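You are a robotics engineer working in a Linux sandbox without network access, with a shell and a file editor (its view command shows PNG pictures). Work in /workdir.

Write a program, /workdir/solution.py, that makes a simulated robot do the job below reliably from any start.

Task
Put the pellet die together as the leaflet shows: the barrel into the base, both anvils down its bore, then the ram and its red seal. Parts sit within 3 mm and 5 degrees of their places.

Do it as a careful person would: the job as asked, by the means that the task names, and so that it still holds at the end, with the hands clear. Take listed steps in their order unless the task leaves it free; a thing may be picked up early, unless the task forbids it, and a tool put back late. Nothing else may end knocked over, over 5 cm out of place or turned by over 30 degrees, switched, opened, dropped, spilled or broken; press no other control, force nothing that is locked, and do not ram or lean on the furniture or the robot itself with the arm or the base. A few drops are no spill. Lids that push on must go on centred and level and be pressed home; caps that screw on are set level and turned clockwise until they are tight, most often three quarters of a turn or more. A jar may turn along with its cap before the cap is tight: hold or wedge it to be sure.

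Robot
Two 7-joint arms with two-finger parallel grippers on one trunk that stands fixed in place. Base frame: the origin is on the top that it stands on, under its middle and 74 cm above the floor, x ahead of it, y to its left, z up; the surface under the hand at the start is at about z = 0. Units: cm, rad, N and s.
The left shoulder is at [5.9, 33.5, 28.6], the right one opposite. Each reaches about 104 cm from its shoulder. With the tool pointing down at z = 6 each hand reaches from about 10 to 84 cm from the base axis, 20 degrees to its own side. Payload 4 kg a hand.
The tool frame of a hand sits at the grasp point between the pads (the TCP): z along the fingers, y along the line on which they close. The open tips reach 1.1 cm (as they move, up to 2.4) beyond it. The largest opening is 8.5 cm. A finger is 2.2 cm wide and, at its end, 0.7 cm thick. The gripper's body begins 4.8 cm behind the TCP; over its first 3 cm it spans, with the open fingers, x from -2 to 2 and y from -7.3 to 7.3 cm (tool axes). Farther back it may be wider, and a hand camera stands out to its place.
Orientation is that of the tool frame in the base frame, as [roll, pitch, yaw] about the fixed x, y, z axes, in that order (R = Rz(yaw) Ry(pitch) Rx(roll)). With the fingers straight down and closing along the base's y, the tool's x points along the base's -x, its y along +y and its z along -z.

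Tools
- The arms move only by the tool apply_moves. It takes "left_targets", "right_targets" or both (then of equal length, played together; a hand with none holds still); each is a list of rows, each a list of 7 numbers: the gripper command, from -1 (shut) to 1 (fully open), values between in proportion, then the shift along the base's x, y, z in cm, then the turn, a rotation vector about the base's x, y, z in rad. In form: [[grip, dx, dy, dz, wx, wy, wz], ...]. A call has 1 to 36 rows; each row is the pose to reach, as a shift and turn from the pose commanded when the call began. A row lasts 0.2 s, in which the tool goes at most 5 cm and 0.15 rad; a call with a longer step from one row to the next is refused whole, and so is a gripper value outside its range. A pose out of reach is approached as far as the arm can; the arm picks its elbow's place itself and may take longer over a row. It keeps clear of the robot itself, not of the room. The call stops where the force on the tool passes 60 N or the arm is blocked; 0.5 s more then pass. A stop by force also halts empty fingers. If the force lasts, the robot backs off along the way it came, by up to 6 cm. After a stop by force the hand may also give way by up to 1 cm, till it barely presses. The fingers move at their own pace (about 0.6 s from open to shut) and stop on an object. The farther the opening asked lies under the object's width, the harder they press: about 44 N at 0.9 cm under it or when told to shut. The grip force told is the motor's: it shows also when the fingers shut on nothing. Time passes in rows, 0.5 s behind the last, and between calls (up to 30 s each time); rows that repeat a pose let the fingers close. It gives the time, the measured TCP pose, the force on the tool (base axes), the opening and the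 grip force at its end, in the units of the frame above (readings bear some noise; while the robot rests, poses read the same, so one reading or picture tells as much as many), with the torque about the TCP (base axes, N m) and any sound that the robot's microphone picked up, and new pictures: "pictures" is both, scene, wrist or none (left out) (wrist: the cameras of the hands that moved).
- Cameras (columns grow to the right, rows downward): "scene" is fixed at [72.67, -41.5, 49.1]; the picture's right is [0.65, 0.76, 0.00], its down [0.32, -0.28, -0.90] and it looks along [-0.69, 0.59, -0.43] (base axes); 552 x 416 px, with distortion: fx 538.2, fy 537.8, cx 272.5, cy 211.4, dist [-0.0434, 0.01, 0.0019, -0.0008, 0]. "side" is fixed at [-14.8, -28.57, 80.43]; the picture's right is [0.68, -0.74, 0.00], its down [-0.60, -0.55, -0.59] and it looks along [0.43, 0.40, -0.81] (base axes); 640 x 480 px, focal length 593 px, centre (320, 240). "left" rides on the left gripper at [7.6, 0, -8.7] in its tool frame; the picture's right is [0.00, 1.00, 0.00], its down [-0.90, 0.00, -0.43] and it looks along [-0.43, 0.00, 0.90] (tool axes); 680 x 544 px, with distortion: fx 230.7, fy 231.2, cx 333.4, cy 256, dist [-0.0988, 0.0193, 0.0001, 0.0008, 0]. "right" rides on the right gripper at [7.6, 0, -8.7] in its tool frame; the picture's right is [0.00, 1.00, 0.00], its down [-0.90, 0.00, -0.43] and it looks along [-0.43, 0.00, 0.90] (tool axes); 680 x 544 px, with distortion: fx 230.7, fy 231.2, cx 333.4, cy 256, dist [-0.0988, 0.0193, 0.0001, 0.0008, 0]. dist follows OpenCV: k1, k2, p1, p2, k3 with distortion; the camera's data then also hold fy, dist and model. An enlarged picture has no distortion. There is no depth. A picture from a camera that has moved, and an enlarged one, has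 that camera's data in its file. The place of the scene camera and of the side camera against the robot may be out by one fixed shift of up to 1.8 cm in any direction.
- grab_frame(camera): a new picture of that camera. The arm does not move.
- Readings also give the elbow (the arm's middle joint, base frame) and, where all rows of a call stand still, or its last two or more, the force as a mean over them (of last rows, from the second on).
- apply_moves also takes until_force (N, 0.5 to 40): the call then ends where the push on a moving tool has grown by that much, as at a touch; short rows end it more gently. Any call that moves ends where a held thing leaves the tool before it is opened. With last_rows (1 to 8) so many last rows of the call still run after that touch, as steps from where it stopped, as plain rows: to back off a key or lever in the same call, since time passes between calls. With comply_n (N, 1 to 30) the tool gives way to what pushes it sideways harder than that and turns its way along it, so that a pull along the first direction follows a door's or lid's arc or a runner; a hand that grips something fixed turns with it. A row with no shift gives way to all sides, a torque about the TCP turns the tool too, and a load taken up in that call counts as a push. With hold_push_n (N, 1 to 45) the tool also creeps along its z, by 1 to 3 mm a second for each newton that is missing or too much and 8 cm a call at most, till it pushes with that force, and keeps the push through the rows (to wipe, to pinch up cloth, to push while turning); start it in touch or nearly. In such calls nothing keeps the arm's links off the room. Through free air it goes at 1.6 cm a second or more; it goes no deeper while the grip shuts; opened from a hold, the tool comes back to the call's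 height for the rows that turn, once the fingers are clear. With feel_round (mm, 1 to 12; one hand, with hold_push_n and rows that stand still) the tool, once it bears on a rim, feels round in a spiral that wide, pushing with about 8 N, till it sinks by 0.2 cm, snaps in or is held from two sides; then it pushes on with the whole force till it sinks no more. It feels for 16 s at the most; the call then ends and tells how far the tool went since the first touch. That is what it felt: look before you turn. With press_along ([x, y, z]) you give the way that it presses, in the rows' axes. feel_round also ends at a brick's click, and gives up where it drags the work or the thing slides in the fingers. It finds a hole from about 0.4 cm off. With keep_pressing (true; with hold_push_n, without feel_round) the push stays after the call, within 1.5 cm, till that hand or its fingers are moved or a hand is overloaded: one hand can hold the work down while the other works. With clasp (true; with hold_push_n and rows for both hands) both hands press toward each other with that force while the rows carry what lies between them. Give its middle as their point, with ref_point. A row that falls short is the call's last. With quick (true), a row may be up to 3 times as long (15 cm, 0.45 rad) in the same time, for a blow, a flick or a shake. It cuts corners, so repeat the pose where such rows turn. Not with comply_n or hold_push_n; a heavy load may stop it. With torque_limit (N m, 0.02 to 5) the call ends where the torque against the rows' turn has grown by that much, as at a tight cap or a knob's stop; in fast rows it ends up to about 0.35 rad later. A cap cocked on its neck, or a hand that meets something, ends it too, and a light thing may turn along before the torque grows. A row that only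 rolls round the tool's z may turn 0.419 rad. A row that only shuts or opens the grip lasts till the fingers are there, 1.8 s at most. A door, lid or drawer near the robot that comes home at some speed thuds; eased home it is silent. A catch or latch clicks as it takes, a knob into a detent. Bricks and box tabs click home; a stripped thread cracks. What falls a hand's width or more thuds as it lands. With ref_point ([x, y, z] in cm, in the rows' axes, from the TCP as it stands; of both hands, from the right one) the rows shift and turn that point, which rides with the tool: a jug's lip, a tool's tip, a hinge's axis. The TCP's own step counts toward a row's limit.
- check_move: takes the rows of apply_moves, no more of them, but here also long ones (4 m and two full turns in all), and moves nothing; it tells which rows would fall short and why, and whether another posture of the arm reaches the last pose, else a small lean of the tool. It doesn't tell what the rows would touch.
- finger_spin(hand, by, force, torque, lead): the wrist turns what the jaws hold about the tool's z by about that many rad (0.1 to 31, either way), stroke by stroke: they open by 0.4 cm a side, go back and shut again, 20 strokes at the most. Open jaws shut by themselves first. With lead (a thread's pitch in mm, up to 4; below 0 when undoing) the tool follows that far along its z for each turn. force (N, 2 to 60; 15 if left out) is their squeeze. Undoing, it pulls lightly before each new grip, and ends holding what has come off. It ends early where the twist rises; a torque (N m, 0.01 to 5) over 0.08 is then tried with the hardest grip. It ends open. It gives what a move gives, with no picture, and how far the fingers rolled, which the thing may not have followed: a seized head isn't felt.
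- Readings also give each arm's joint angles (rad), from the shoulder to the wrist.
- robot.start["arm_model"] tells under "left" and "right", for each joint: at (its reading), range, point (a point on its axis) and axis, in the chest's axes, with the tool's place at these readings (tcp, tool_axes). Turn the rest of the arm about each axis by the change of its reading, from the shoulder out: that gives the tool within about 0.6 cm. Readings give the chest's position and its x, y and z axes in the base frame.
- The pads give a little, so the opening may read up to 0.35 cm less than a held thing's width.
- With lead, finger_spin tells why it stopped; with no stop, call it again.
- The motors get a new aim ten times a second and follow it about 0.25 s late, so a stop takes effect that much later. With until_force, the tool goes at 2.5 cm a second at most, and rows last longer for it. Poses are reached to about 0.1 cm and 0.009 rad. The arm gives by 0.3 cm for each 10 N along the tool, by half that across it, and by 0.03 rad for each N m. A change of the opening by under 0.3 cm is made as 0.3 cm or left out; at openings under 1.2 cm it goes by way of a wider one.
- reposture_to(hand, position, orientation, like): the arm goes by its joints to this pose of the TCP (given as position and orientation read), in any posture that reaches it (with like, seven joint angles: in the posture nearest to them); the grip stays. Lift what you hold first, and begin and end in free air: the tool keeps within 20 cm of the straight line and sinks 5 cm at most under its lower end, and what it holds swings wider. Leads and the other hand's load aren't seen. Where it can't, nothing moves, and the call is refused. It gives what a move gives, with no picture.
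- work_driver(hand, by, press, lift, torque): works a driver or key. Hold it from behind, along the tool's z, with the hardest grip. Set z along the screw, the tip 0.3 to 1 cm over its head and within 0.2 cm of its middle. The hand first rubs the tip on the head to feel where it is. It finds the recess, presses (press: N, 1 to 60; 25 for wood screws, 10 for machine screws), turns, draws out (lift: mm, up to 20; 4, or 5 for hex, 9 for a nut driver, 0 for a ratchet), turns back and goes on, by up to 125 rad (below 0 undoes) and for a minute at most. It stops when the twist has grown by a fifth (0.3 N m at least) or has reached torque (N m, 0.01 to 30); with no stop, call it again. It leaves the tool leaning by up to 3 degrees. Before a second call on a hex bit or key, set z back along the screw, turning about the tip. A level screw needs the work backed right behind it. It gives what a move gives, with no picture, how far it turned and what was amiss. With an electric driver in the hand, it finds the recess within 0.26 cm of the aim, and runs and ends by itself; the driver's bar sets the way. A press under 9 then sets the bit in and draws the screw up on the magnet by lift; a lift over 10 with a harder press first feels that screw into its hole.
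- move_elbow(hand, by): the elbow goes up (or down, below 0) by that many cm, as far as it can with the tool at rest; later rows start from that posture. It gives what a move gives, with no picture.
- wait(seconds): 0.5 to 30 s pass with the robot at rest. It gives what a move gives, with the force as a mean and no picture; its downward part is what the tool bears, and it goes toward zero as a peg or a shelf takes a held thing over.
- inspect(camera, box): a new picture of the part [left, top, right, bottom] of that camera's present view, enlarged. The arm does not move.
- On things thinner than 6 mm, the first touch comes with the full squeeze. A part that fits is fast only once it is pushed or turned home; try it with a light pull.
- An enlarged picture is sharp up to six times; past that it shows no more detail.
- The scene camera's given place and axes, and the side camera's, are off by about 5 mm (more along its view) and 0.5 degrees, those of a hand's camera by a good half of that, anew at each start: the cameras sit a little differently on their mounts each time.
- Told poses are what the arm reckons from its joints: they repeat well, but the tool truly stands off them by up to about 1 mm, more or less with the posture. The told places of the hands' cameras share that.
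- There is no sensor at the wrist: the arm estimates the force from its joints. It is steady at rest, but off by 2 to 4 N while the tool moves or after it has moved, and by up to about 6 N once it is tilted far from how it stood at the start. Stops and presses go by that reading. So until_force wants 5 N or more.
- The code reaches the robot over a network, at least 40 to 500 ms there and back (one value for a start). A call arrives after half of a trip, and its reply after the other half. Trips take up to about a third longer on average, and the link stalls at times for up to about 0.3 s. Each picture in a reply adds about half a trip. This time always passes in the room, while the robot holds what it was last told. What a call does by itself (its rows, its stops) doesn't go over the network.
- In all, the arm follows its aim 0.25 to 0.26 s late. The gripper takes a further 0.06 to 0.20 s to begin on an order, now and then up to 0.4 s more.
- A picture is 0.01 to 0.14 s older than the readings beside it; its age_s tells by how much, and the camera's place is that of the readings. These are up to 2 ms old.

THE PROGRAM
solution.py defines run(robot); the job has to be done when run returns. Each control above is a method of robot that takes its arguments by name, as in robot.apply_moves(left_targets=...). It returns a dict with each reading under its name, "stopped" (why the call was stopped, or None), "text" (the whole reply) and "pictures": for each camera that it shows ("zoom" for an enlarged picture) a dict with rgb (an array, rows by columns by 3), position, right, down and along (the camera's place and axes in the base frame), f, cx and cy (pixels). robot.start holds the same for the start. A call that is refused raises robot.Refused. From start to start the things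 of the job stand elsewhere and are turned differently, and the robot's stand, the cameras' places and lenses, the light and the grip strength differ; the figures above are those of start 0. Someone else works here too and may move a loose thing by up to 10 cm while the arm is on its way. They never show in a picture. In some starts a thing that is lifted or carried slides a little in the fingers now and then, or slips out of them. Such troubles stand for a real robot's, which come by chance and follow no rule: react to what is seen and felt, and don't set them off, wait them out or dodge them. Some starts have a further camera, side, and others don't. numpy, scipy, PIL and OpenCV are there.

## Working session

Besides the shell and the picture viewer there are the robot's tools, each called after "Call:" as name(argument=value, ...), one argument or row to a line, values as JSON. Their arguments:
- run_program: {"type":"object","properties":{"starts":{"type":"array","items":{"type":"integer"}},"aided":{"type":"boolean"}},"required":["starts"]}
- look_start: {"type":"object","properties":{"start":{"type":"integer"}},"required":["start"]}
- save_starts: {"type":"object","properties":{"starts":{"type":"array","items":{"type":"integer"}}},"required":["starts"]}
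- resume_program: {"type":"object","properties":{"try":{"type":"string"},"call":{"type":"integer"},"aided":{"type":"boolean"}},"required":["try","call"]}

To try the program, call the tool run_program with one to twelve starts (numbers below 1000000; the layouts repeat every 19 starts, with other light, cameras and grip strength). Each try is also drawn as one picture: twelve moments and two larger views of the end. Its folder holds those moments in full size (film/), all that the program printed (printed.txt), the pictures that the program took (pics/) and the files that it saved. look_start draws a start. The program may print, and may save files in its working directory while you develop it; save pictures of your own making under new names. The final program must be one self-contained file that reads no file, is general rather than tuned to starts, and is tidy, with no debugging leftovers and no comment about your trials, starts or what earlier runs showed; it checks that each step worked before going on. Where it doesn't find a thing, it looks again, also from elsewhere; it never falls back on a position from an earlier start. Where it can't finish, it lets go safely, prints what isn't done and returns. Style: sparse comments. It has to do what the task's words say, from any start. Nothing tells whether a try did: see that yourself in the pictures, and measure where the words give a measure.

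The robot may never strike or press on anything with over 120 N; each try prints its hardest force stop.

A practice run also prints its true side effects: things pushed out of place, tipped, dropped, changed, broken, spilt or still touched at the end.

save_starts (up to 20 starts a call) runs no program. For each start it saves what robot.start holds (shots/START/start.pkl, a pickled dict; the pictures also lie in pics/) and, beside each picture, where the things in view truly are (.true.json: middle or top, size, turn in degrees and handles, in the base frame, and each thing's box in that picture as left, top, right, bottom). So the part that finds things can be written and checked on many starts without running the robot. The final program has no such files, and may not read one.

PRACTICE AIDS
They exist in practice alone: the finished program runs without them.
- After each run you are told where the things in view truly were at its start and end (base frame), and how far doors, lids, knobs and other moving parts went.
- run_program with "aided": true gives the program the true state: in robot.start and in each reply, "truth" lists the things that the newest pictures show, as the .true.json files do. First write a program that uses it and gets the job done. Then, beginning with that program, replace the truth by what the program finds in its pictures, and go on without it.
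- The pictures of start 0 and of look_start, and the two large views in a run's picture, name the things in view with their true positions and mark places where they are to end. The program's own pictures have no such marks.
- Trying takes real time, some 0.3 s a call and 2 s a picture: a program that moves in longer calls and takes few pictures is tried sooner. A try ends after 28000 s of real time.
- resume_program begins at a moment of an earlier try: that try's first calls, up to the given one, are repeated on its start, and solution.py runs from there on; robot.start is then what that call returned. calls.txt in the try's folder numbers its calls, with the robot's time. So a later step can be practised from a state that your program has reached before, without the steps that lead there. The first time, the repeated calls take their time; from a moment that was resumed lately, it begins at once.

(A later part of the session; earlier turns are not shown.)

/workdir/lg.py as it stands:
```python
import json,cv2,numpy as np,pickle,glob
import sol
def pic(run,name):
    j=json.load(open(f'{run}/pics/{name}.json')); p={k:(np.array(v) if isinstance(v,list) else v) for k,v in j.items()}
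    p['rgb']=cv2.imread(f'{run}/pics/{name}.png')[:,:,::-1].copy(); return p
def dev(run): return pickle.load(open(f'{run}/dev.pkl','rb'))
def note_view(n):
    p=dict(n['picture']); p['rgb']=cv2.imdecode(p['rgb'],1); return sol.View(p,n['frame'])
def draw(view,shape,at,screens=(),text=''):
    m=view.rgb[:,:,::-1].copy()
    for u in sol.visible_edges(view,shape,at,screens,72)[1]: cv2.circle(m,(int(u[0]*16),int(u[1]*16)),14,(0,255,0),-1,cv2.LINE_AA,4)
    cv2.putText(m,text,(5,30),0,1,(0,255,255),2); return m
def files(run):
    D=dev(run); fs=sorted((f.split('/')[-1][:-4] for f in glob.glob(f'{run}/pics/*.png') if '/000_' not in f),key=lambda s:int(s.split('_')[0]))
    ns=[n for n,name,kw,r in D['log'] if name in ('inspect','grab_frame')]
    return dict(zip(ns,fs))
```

View /workdir/runs/028_start68/film.png

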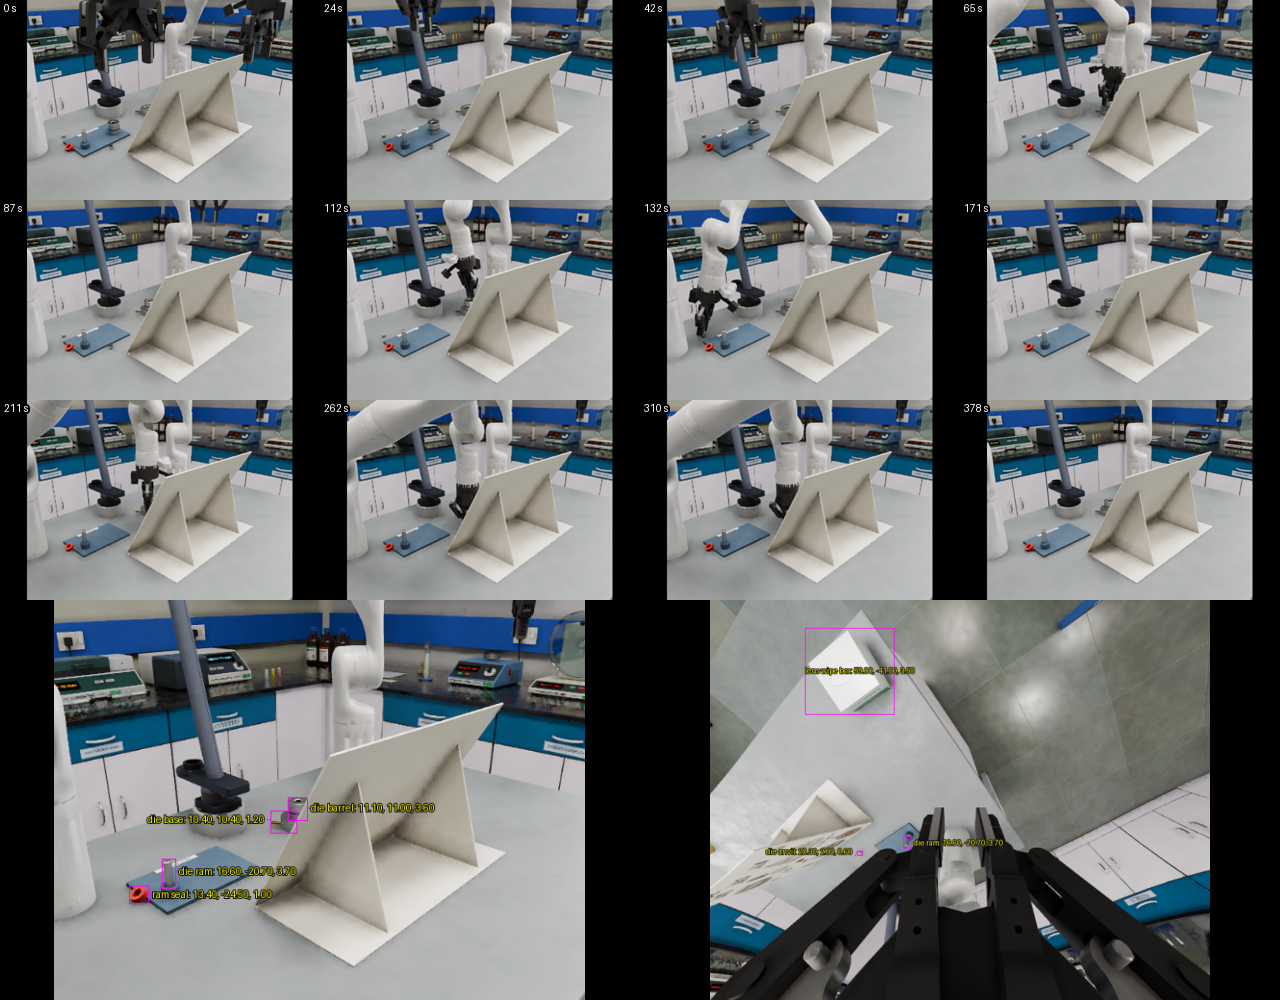

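View /workdir/runs/028_start67/film.png

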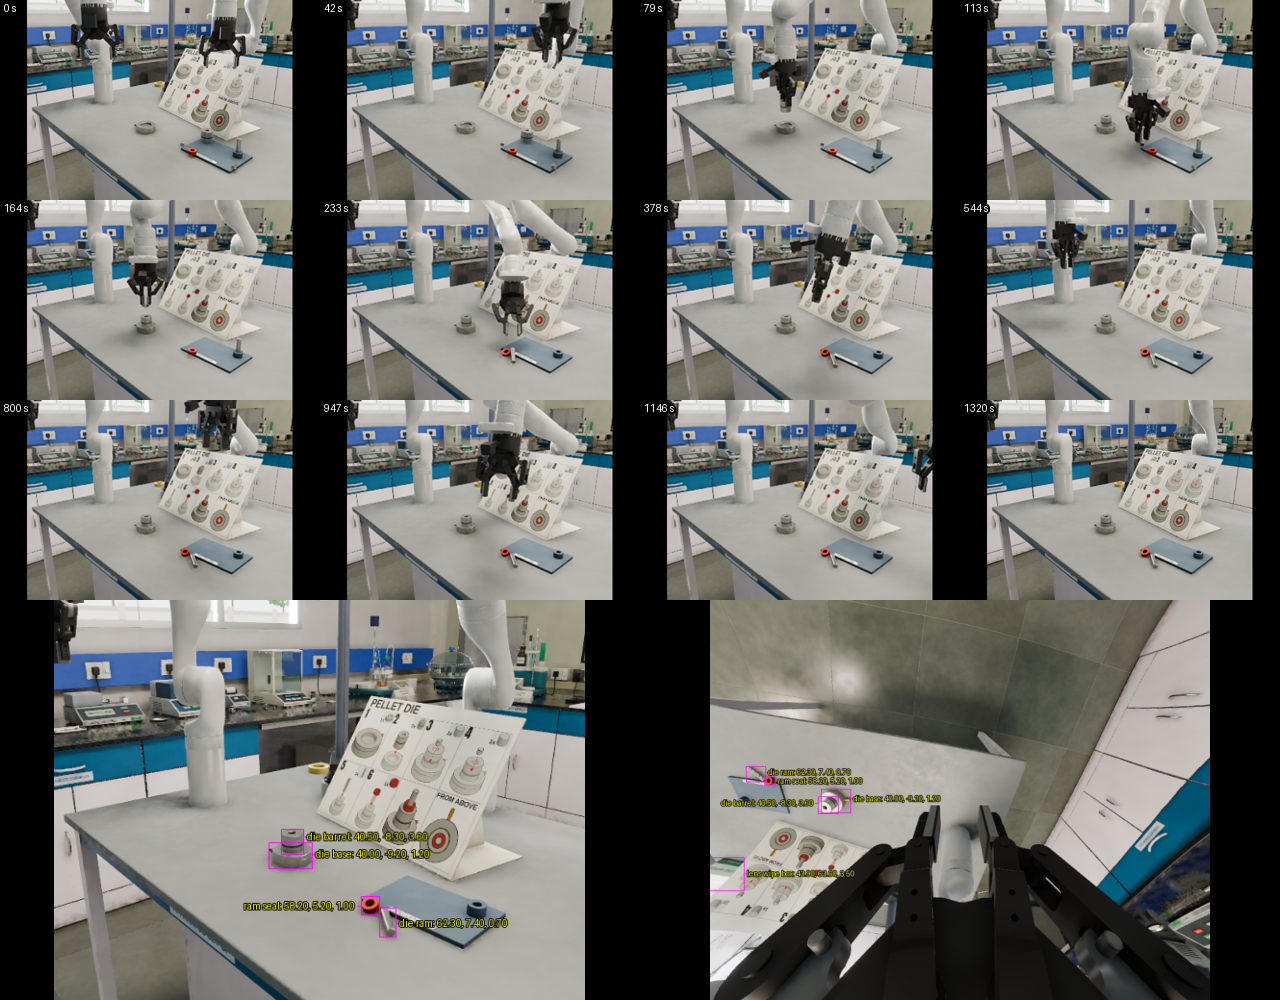

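```bash
cd /workdir && cat mock.py; cat t_plan.py; cat mkresume.py; cat ov.py | head -40
```

```text
# mock.py: a Job with its state preset from a run's log, without a robot
import lg,sol,pickle,re,numpy as np
from sol import *
from builtins import print
class Fake:
    class Refused(Exception): pass
    def __init__(s,start): s.start=start
    def check_move(s,**k): return dict(text='every row is in reach')
def job_of(run,seated,call=10**9):
    st=pickle.load(open(f"shots/{int(run.split('start')[1])%19}/start.pkl",'rb'))
    j=Job(Fake(st)); D=lg.dev(run)
    j.base.at=[n for n in D['notes'] if n['part']=='base' and n['call']<=call and n['score']>0.4][-1]['at']
    m=[m for m in (re.search(r'holder \((.*?)\) [\d.]+ leaflet \((.*?)\)',l) for l in open(run+'/log.txt')) if m][-1]
    j.holder,j.leaflet=(pose((x,y,0),np.radians(a)*UP) for x,y,a in (map(float,g.split(',')) for g in m.groups()))
    for t in j.pieces[:seated]: t.seated=True
    j.nipple=X
    return j,D
from mock import *
import sys,time
def plan(run,seated,k,idx=None):
    j,D=job_of(run,seated); n=[n for n in D['notes'] if n['k']==k][0]
    t=j.pieces[seated]; t.at=n['at']; t.fell=True
    if idx: t.at=j.settle(lg.note_view(n),t.part,n['at'],[Solid(c) for c in n['screens']])[0]
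    for h in j.hands: h.aim=h.rest; h.reading=dict(h.reading); h.reading[f'{h.side}_elbow']=h.shoulder+40*UP
    class Done(Exception): pass
    def seize(thing,option,legs,width):
        c,h,poses,held,hold=option
        print(run,k,t.part.name,'width',width,'cost %.1f'%c,h.side,'tilt %.2f'%tilt(poses[1]),'held',held[:3,3].round(2),'end',poses[-1][:3,3].round(1),'axis now %.0f then %.0f'%(np.degrees(bearing(t.at[:3,2])),np.degrees(bearing((poses[-1]@held)[:3,2]))))
        if width!=2*t.part.radius: t.at=poses[-1]@held; t.at[2,3]-=2; raise Done('again')
        raise Done()
    j.seize=seize
    for _ in range(3):
        try: j.pick(t)
        except Done as e:
            if not e.args: break
        except Setback as e: print(run,k,e); break
sol.print=lambda *a:None
plan('runs/026_start58',4,66); plan('runs/026_start57',3,72,1); plan('runs/026_start57',1,28); plan('runs/026_start55',1,26); plan('runs/026_start55',1,34);plan('runs/023_start46',3,44,1)
# mkresume.py RUN CALL SEATED [entered|fell]: solution.py that resumes with the state preset
import sys,pickle,subprocess
from ds import *
run,call,seated=sys.argv[1],int(sys.argv[2]),int(sys.argv[3]); flag=sys.argv[4:] 
subprocess.run(['./build.sh','dev'])
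st=pickle.load(open(f"shots/{int(run.split('start')[1])%19}/start.pkl",'rb'))
base=[n for n in lg.dev(run)['notes'] if n['part']=='base' and n['call']<=call and n['score']>0.4][-1]['at']
tolist=lambda o: {k:tolist(v) for k,v in o.items()} if isinstance(o,dict) else np.asarray(o).tolist()
open('solution.py','a').write(f'''

class Resumed:
    def __init__(self, robot):
        self.robot, self.Refused = robot, robot.Refused
        self.start = dict(robot.wait(seconds=0.5), arm_model={tolist(st['arm_model'])})
        self.start["chest position"] = {tolist(st['chest position'])}
        self.start["pictures"] = {{c: robot.grab_frame(camera=c)["pictures"][c] for c in ("left", "right", "scene")}}
    def __getattr__(self, name): return getattr(self.robot, name)
dev_run, plain_init = run, Job.__init__
def init(self, robot):
    plain_init(self, robot)
    self.base.at = np.array({base.tolist()})
    todo = self.pieces[{seated}:]
    for t in self.pieces[:{seated}]: t.seated = True
    for f in {flag}: setattr(todo[0], f, True)
    plain_find, plain_scan = self.find, self.scan
    keep = lambda ts: [t for t in ts if not t.entered and (t is self.base or not t.seated)]
    self.find = lambda ts, **k: plain_find(keep(ts), **k)
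    self.scan = lambda h, ts, o: plain_scan(h, keep(ts), o)
Job.__init__ = init
def run(robot): dev_run(Resumed(robot))
''')
import pickle, cv2, numpy as np, json, glob, mont
def start(i): return pickle.load(open(f'shots/{i}/start.pkl','rb'))
def truth(i):
    seen={}
    for f in glob.glob(f'shots/{i}/pics/*.true.json'):
        for t in json.load(open(f))['things']: seen[(t['name'],tuple(t['centre']))]=t
    T={}
    for t in seen.values(): T.setdefault(t['name'],[]).append(t)
    return T
def proj(c,P):
    d=np.asarray(P,float)-c['position']; z=d@c['along']; x=d@c['right']/z; y=d@c['down']/z
    k=c.get('dist',np.zeros(5)); r2=x*x+y*y; s=1+k[0]*r2+k[1]*r2*r2
    return np.stack([c['f']*(x*s+2*k[2]*x*y+k[3]*(r2+2*x*x))+c['cx'], c.get('fy',c['f'])*(y*s+k[2]*(r2+2*y*y)+2*k[3]*x*y)+c['cy']],-1)
def circ(c,r,n=40):
    a=np.linspace(0,2*np.pi,n); return np.array(c)+r*np.stack([np.cos(a),np.sin(a),0*a],1)
def box(lo,hi):
    L=[]
    for a in range(3):
        b,c=(a+1)%3,(a+2)%3
        for i in (0,1):
            for j in (0,1):
                p=np.zeros((2,3)); p[:,a]=lo[a],hi[a]; p[:,b]=(lo[b],hi[b])[i]; p[:,c]=(lo[c],hi[c])[j]; L.append(p)
    return L
def draw(c,curves,centre=None,rad=20,S=3):
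    m=cv2.resize(c['rgb'][:,:,::-1],None,fx=S,fy=S,interpolation=cv2.INTER_CUBIC)
    for P in curves:
        cv2.polylines(m,[(proj(c,P)*S*16).astype(np.int32)],False,(0,255,0),1,cv2.LINE_AA,4)
    if centre is not None:
        u=proj(c,centre)*S; k=c['f']*rad/np.linalg.norm(np.array(centre)-c['position'])*S
        m=cv2.getRectSubPix(m,(int(2.5*k),int(2*k)),(float(u[0]),float(u[1])))
    return m
```

```bash
cd /workdir && cat runs/028_start67/calls.txt | awk '{printf "%s:%s:%s  ", $1,$2,substr($4,1,5)} NR%8==0{print ""}' | sed -n 15,42p; ls runs/028_start67/pics | head -30; ls runs/028_start67/pics | wc -l
```

```text
113:197.9:apply  114:199.6:apply  115:201.3:apply  116:202.0:check  117:204.2:apply  118:206.1:apply  119:206.6:grab_  120:207.3:inspe  
121:209.3:inspe  122:211.2:inspe  123:212.9:inspe  124:214.8:inspe  125:221.1:inspe  126:222.9:check  127:226.3:apply  128:229.3:apply  
129:229.8:grab_  130:230.8:inspe  131:233.0:inspe  132:234.9:check  133:236.7:apply  134:238.0:apply  135:242.1:apply  136:243.3:apply  
137:243.8:grab_  138:244.8:inspe  139:248.5:apply  140:248.9:inspe  141:251.8:apply  142:253.9:apply  143:256.9:apply  144:258.3:apply  
145:258.9:check  146:262.0:apply  147:263.7:apply  148:264.3:grab_  149:265.1:inspe  150:267.1:inspe  151:269.0:inspe  152:270.8:inspe  
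153:272.6:inspe  154:279.6:inspe  155:281.4:check  156:282.7:apply  157:283.2:grab_  158:283.9:inspe  159:285.9:inspe  160:287.7:inspe  
161:289.5:inspe  162:291.3:inspe  163:297.7:inspe  164:299.5:check  165:300.9:apply  166:301.3:grab_  167:302.1:inspe  168:304.1:inspe  
169:305.8:inspe  170:307.7:inspe  171:309.6:inspe  172:332.2:check  173:334.9:apply  174:336.4:apply  175:336.9:grab_  176:337.7:inspe  
177:339.3:inspe  178:340.9:inspe  179:343.3:inspe  180:345.5:inspe  181:347.3:inspe  182:377.9:check  183:379.5:apply  184:382.6:apply  
185:383.1:grab_  186:383.8:inspe  187:386.0:inspe  188:387.7:inspe  189:389.3:inspe  190:391.1:inspe  191:392.8:inspe  192:412.6:check  
193:415.1:apply  194:415.6:grab_  195:416.3:inspe  196:418.4:inspe  197:420.1:inspe  198:430.9:check  199:431.3:grab_  200:432.1:inspe  
201:434.9:check  202:437.5:apply  203:442.1:apply  204:444.6:apply  205:445.0:check  206:449.2:apply  207:451.7:apply  208:452.2:grab_  
209:453.7:inspe  210:455.1:inspe  211:456.8:inspe  212:458.2:inspe  213:459.7:inspe  214:461.1:inspe  215:462.5:inspe  216:464.1:inspe  
217:477.5:check  218:480.1:apply  219:484.4:apply  220:484.9:check  221:485.4:check  222:488.6:apply  223:491.1:apply  224:491.7:grab_  
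225:493.0:inspe  226:494.0:inspe  227:495.6:inspe  228:497.2:inspe  229:504.6:check  230:507.1:apply  231:510.3:apply  232:510.7:check  
233:514.9:apply  234:516.0:apply  235:518.7:apply  236:519.1:grab_  237:520.4:inspe  238:522.5:inspe  239:524.0:inspe  240:525.5:inspe  
241:527.2:inspe  242:535.0:inspe  243:544.2:check  244:547.6:apply  245:548.1:grab_  246:548.9:grab_  247:550.3:inspe  248:552.0:inspe  
249:554.0:inspe  250:555.7:inspe  251:563.7:inspe  252:565.4:check  253:567.5:apply  254:568.0:grab_  255:568.7:inspe  256:570.8:inspe  
257:572.6:inspe  258:574.4:inspe  259:576.2:inspe  260:578.0:inspe  261:584.4:inspe  262:586.2:check  263:586.7:grab_  264:587.5:inspe  
265:589.7:inspe  266:591.7:inspe  267:593.6:inspe  268:595.5:inspe  269:597.5:inspe  270:625.9:check  271:628.5:apply  272:630.4:apply  
273:630.9:grab_  274:631.6:inspe  275:633.9:inspe  276:635.6:inspe  277:637.3:inspe  278:638.4:inspe  279:666.0:check  280:668.0:apply  
281:674.1:apply  282:677.1:apply  283:677.6:grab_  284:678.4:inspe  285:680.5:inspe  286:683.3:inspe  287:685.0:inspe  288:687.3:inspe  
289:718.0:check  290:721.3:apply  291:721.8:grab_  292:722.5:grab_  293:724.0:inspe  294:726.3:inspe  295:736.5:check  296:737.9:apply  
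297:738.3:grab_  298:739.1:grab_  299:740.8:inspe  300:751.6:apply  301:754.3:apply  302:758.9:repos  303:759.4:check  304:765.0:apply  
305:766.1:apply  306:768.7:apply  307:769.1:grab_  308:770.5:inspe  309:771.6:inspe  310:773.3:inspe  311:774.8:inspe  312:780.4:inspe  
313:788.1:inspe  314:793.9:check  315:796.1:apply  316:800.3:apply  317:802.4:apply  318:802.9:grab_  319:803.7:inspe  320:805.9:inspe  
321:807.7:inspe  322:809.5:inspe  323:811.3:inspe  324:829.0:check  325:829.5:grab_  326:830.2:inspe  327:833.1:check  328:834.7:apply  
329:835.1:grab_  330:835.9:inspe  331:837.5:inspe  332:840.1:inspe  333:842.0:inspe  334:843.7:inspe  335:855.8:inspe  336:857.6:check  
000_left.json
000_left.png
000_right.json
000_right.png
000_scene.json
000_scene.png
000_side.json
000_side.png
003_zoom.json
003_zoom.png
006_left.json
006_left.png
009_zoom.json
009_zoom.png
012_right.json
012_right.png
022_left.json
022_left.png
023_zoom.json
023_zoom.png
024_zoom.json
024_zoom.png
026_zoom.json
026_zoom.png
027_zoom.json
027_zoom.png
029_zoom.json
029_zoom.png
030_zoom.json
030_zoom.png
554
```

```bash
cd /workdir && ls runs/028_start67/pics/*.png | sed 's/.*\///' | tr '\n' ' ' | cut -c1-2600; cat runs/028_start67/pics/120_zoom.json; cat mont.py; cat lg.py
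```

```text
000_left.png 000_right.png 000_scene.png 000_side.png 003_zoom.png 006_left.png 009_zoom.png 012_right.png 022_left.png 023_zoom.png 024_zoom.png 026_zoom.png 027_zoom.png 029_zoom.png 030_zoom.png 032_zoom.png 039_left.png 040_zoom.png 043_zoom.png 048_zoom.png 054_zoom.png 055_zoom.png 059_zoom.png 062_zoom.png 064_zoom.png 071_left.png 072_zoom.png 075_zoom.png 080_zoom.png 086_zoom.png 087_zoom.png 090_zoom.png 094_zoom.png 095_zoom.png 100_left.png 101_zoom.png 103_zoom.png 108_zoom.png 114_zoom.png 115_zoom.png 118_zoom.png 122_zoom.png 123_zoom.png 128_left.png 129_zoom.png 131_zoom.png 136_zoom.png 145_left.png 146_zoom.png 147_zoom.png 148_zoom.png 149_zoom.png 150_zoom.png 151_zoom.png 156_left.png 157_zoom.png 158_zoom.png 165_left.png 166_zoom.png 169_zoom.png 178_left.png 179_zoom.png 180_zoom.png 181_zoom.png 182_zoom.png 183_zoom.png 184_zoom.png 188_left.png 189_zoom.png 190_zoom.png 191_zoom.png 192_zoom.png 193_zoom.png 194_zoom.png 198_left.png 199_zoom.png 200_zoom.png 201_zoom.png 202_zoom.png 203_zoom.png 208_left.png 209_zoom.png 210_zoom.png 211_zoom.png 212_zoom.png 213_zoom.png 214_zoom.png 219_left.png 220_zoom.png 221_zoom.png 222_zoom.png 223_zoom.png 224_zoom.png 225_zoom.png 229_left.png 230_zoom.png 231_zoom.png 232_zoom.png 234_left.png 235_zoom.png 244_right.png 245_zoom.png 246_zoom.png 247_zoom.png 248_zoom.png 250_zoom.png 251_zoom.png 252_zoom.png 253_zoom.png 262_left.png 263_zoom.png 264_zoom.png 265_zoom.png 266_zoom.png 275_right.png 276_zoom.png 277_zoom.png 278_zoom.png 279_zoom.png 280_zoom.png 281_zoom.png 285_right.png 286_right.png 287_zoom.png 288_zoom.png 289_zoom.png 290_zoom.png 291_zoom.png 294_right.png 295_zoom.png 296_zoom.png 297_zoom.png 298_zoom.png 300_zoom.png 301_zoom.png 302_zoom.png 304_right.png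 305_zoom.png 306_zoom.png 307_zoom.png 308_zoom.png 309_zoom.png 310_zoom.png 315_right.png 316_zoom.png 317_zoom.png 318_zoom.png 319_zoom.png 320_zoom.png 326_right.png 327_zoom.png 328_zoom.png 329_zoom.png 330_zoom.png 331_zoom.png 335_right.png 336_right.png 337_zoom.png 338_zoom.png 341_right.png 342_right.png 343_zoom.png 352_left.png 353_zoom.png 354_zoom.png 355_zoom.png 356_zoom.png 357_zoom.png 358_zoom.png 364_left.png 365_zoom.png 366_zoom.png 367_zoom.png 368_zoom.png 369_zoom.png 371_left.png 372_zoom.png 375_left.png 376_zoom.png 377_zoom.png 378_zoom.png 379_zoom.png 380_zoom.png 382_zoom.png 385_left.png 386_zoom.png 387_zoom.png 388_zoom.png 389_zoom.png 390_zoom.png 391_zoom.png 392_zoom.png 393_zoom.png 395_left.png 396_zoom.png 397_zoom.png 398_zoom.png 399_zoom.png 400_zoom.pn
import sys, cv2, numpy as np
def mont(files, out, cols=3, w=600, label=True):
    ims=[]
    for f in files:
        m=cv2.imread(f) if isinstance(f,str) else f
        h=int(w*0.8); s=min(w/m.shape[1],h/m.shape[0])
        m=cv2.resize(m,None,fx=s,fy=s,interpolation=cv2.INTER_AREA if s<1 else cv2.INTER_CUBIC)
        o=np.zeros((h,w,3),np.uint8); o[:min(h,m.shape[0]),:min(w,m.shape[1])]=m[:h,:w]
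        if label and isinstance(f,str): cv2.putText(o,f.split('/')[-1][:-4],(4,16),0,0.5,(0,255,255),1)
        ims.append(o)
    while len(ims)%cols: ims.append(ims[0]*0)
    cv2.imwrite(out,np.vstack([np.hstack(ims[i:i+cols]) for i in range(0,len(ims),cols)]))
if __name__=='__main__':
    mont(sys.argv[4:],sys.argv[1],int(sys.argv[2]),int(sys.argv[3]))
import json,cv2,numpy as np,pickle,glob
import sol
def pic(run,name):
    j=json.load(open(f'{run}/pics/{name}.json')); p={k:(np.array(v) if isinstance(v,list) else v) for k,v in j.items()}
    p['rgb']=cv2.imread(f'{run}/pics/{name}.png')[:,:,::-1].copy(); return p
def dev(run): return pickle.load(open(f'{run}/dev.pkl','rb'))
def note_view(n):
    p=dict(n['picture']); p['rgb']=cv2.imdecode(p['rgb'],1); return sol.View(p,n['frame'])
def draw(view,shape,at,screens=(),text=''):
    m=view.rgb[:,:,::-1].copy()
    for u in sol.visible_edges(view,shape,at,screens,72)[1]: cv2.circle(m,(int(u[0]*16),int(u[1]*16)),14,(0,255,0),-1,cv2.LINE_AA,4)
    cv2.putText(m,text,(5,30),0,1,(0,255,255),2); return m
def files(run):
    D=dev(run); fs=sorted((f.split('/')[-1][:-4] for f in glob.glob(f'{run}/pics/*.png') if '/000_' not in f),key=lambda s:int(s.split('_')[0]))
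    ns=[n for n,name,kw,r in D['log'] if name in ('inspect','grab_frame')]
    return dict(zip(ns,fs))cat: runs/028_start67/pics/120_zoom.json: No such file or directory
```

```bash
cd /workdir && P=runs/028_start67/pics; python3 mont.py v/a.jpg 4 400 $P/145_left.png $P/15{1,7,8}_zoom.png $P/16{6,9}_zoom.png $P/178_left.png $P/1{79,80,84}_zoom.png $P/19{3,4}_zoom.png $P/200_zoom.png $P/21{0,1}_zoom.png $P/235_zoom.png
```

```text
(no output)
```

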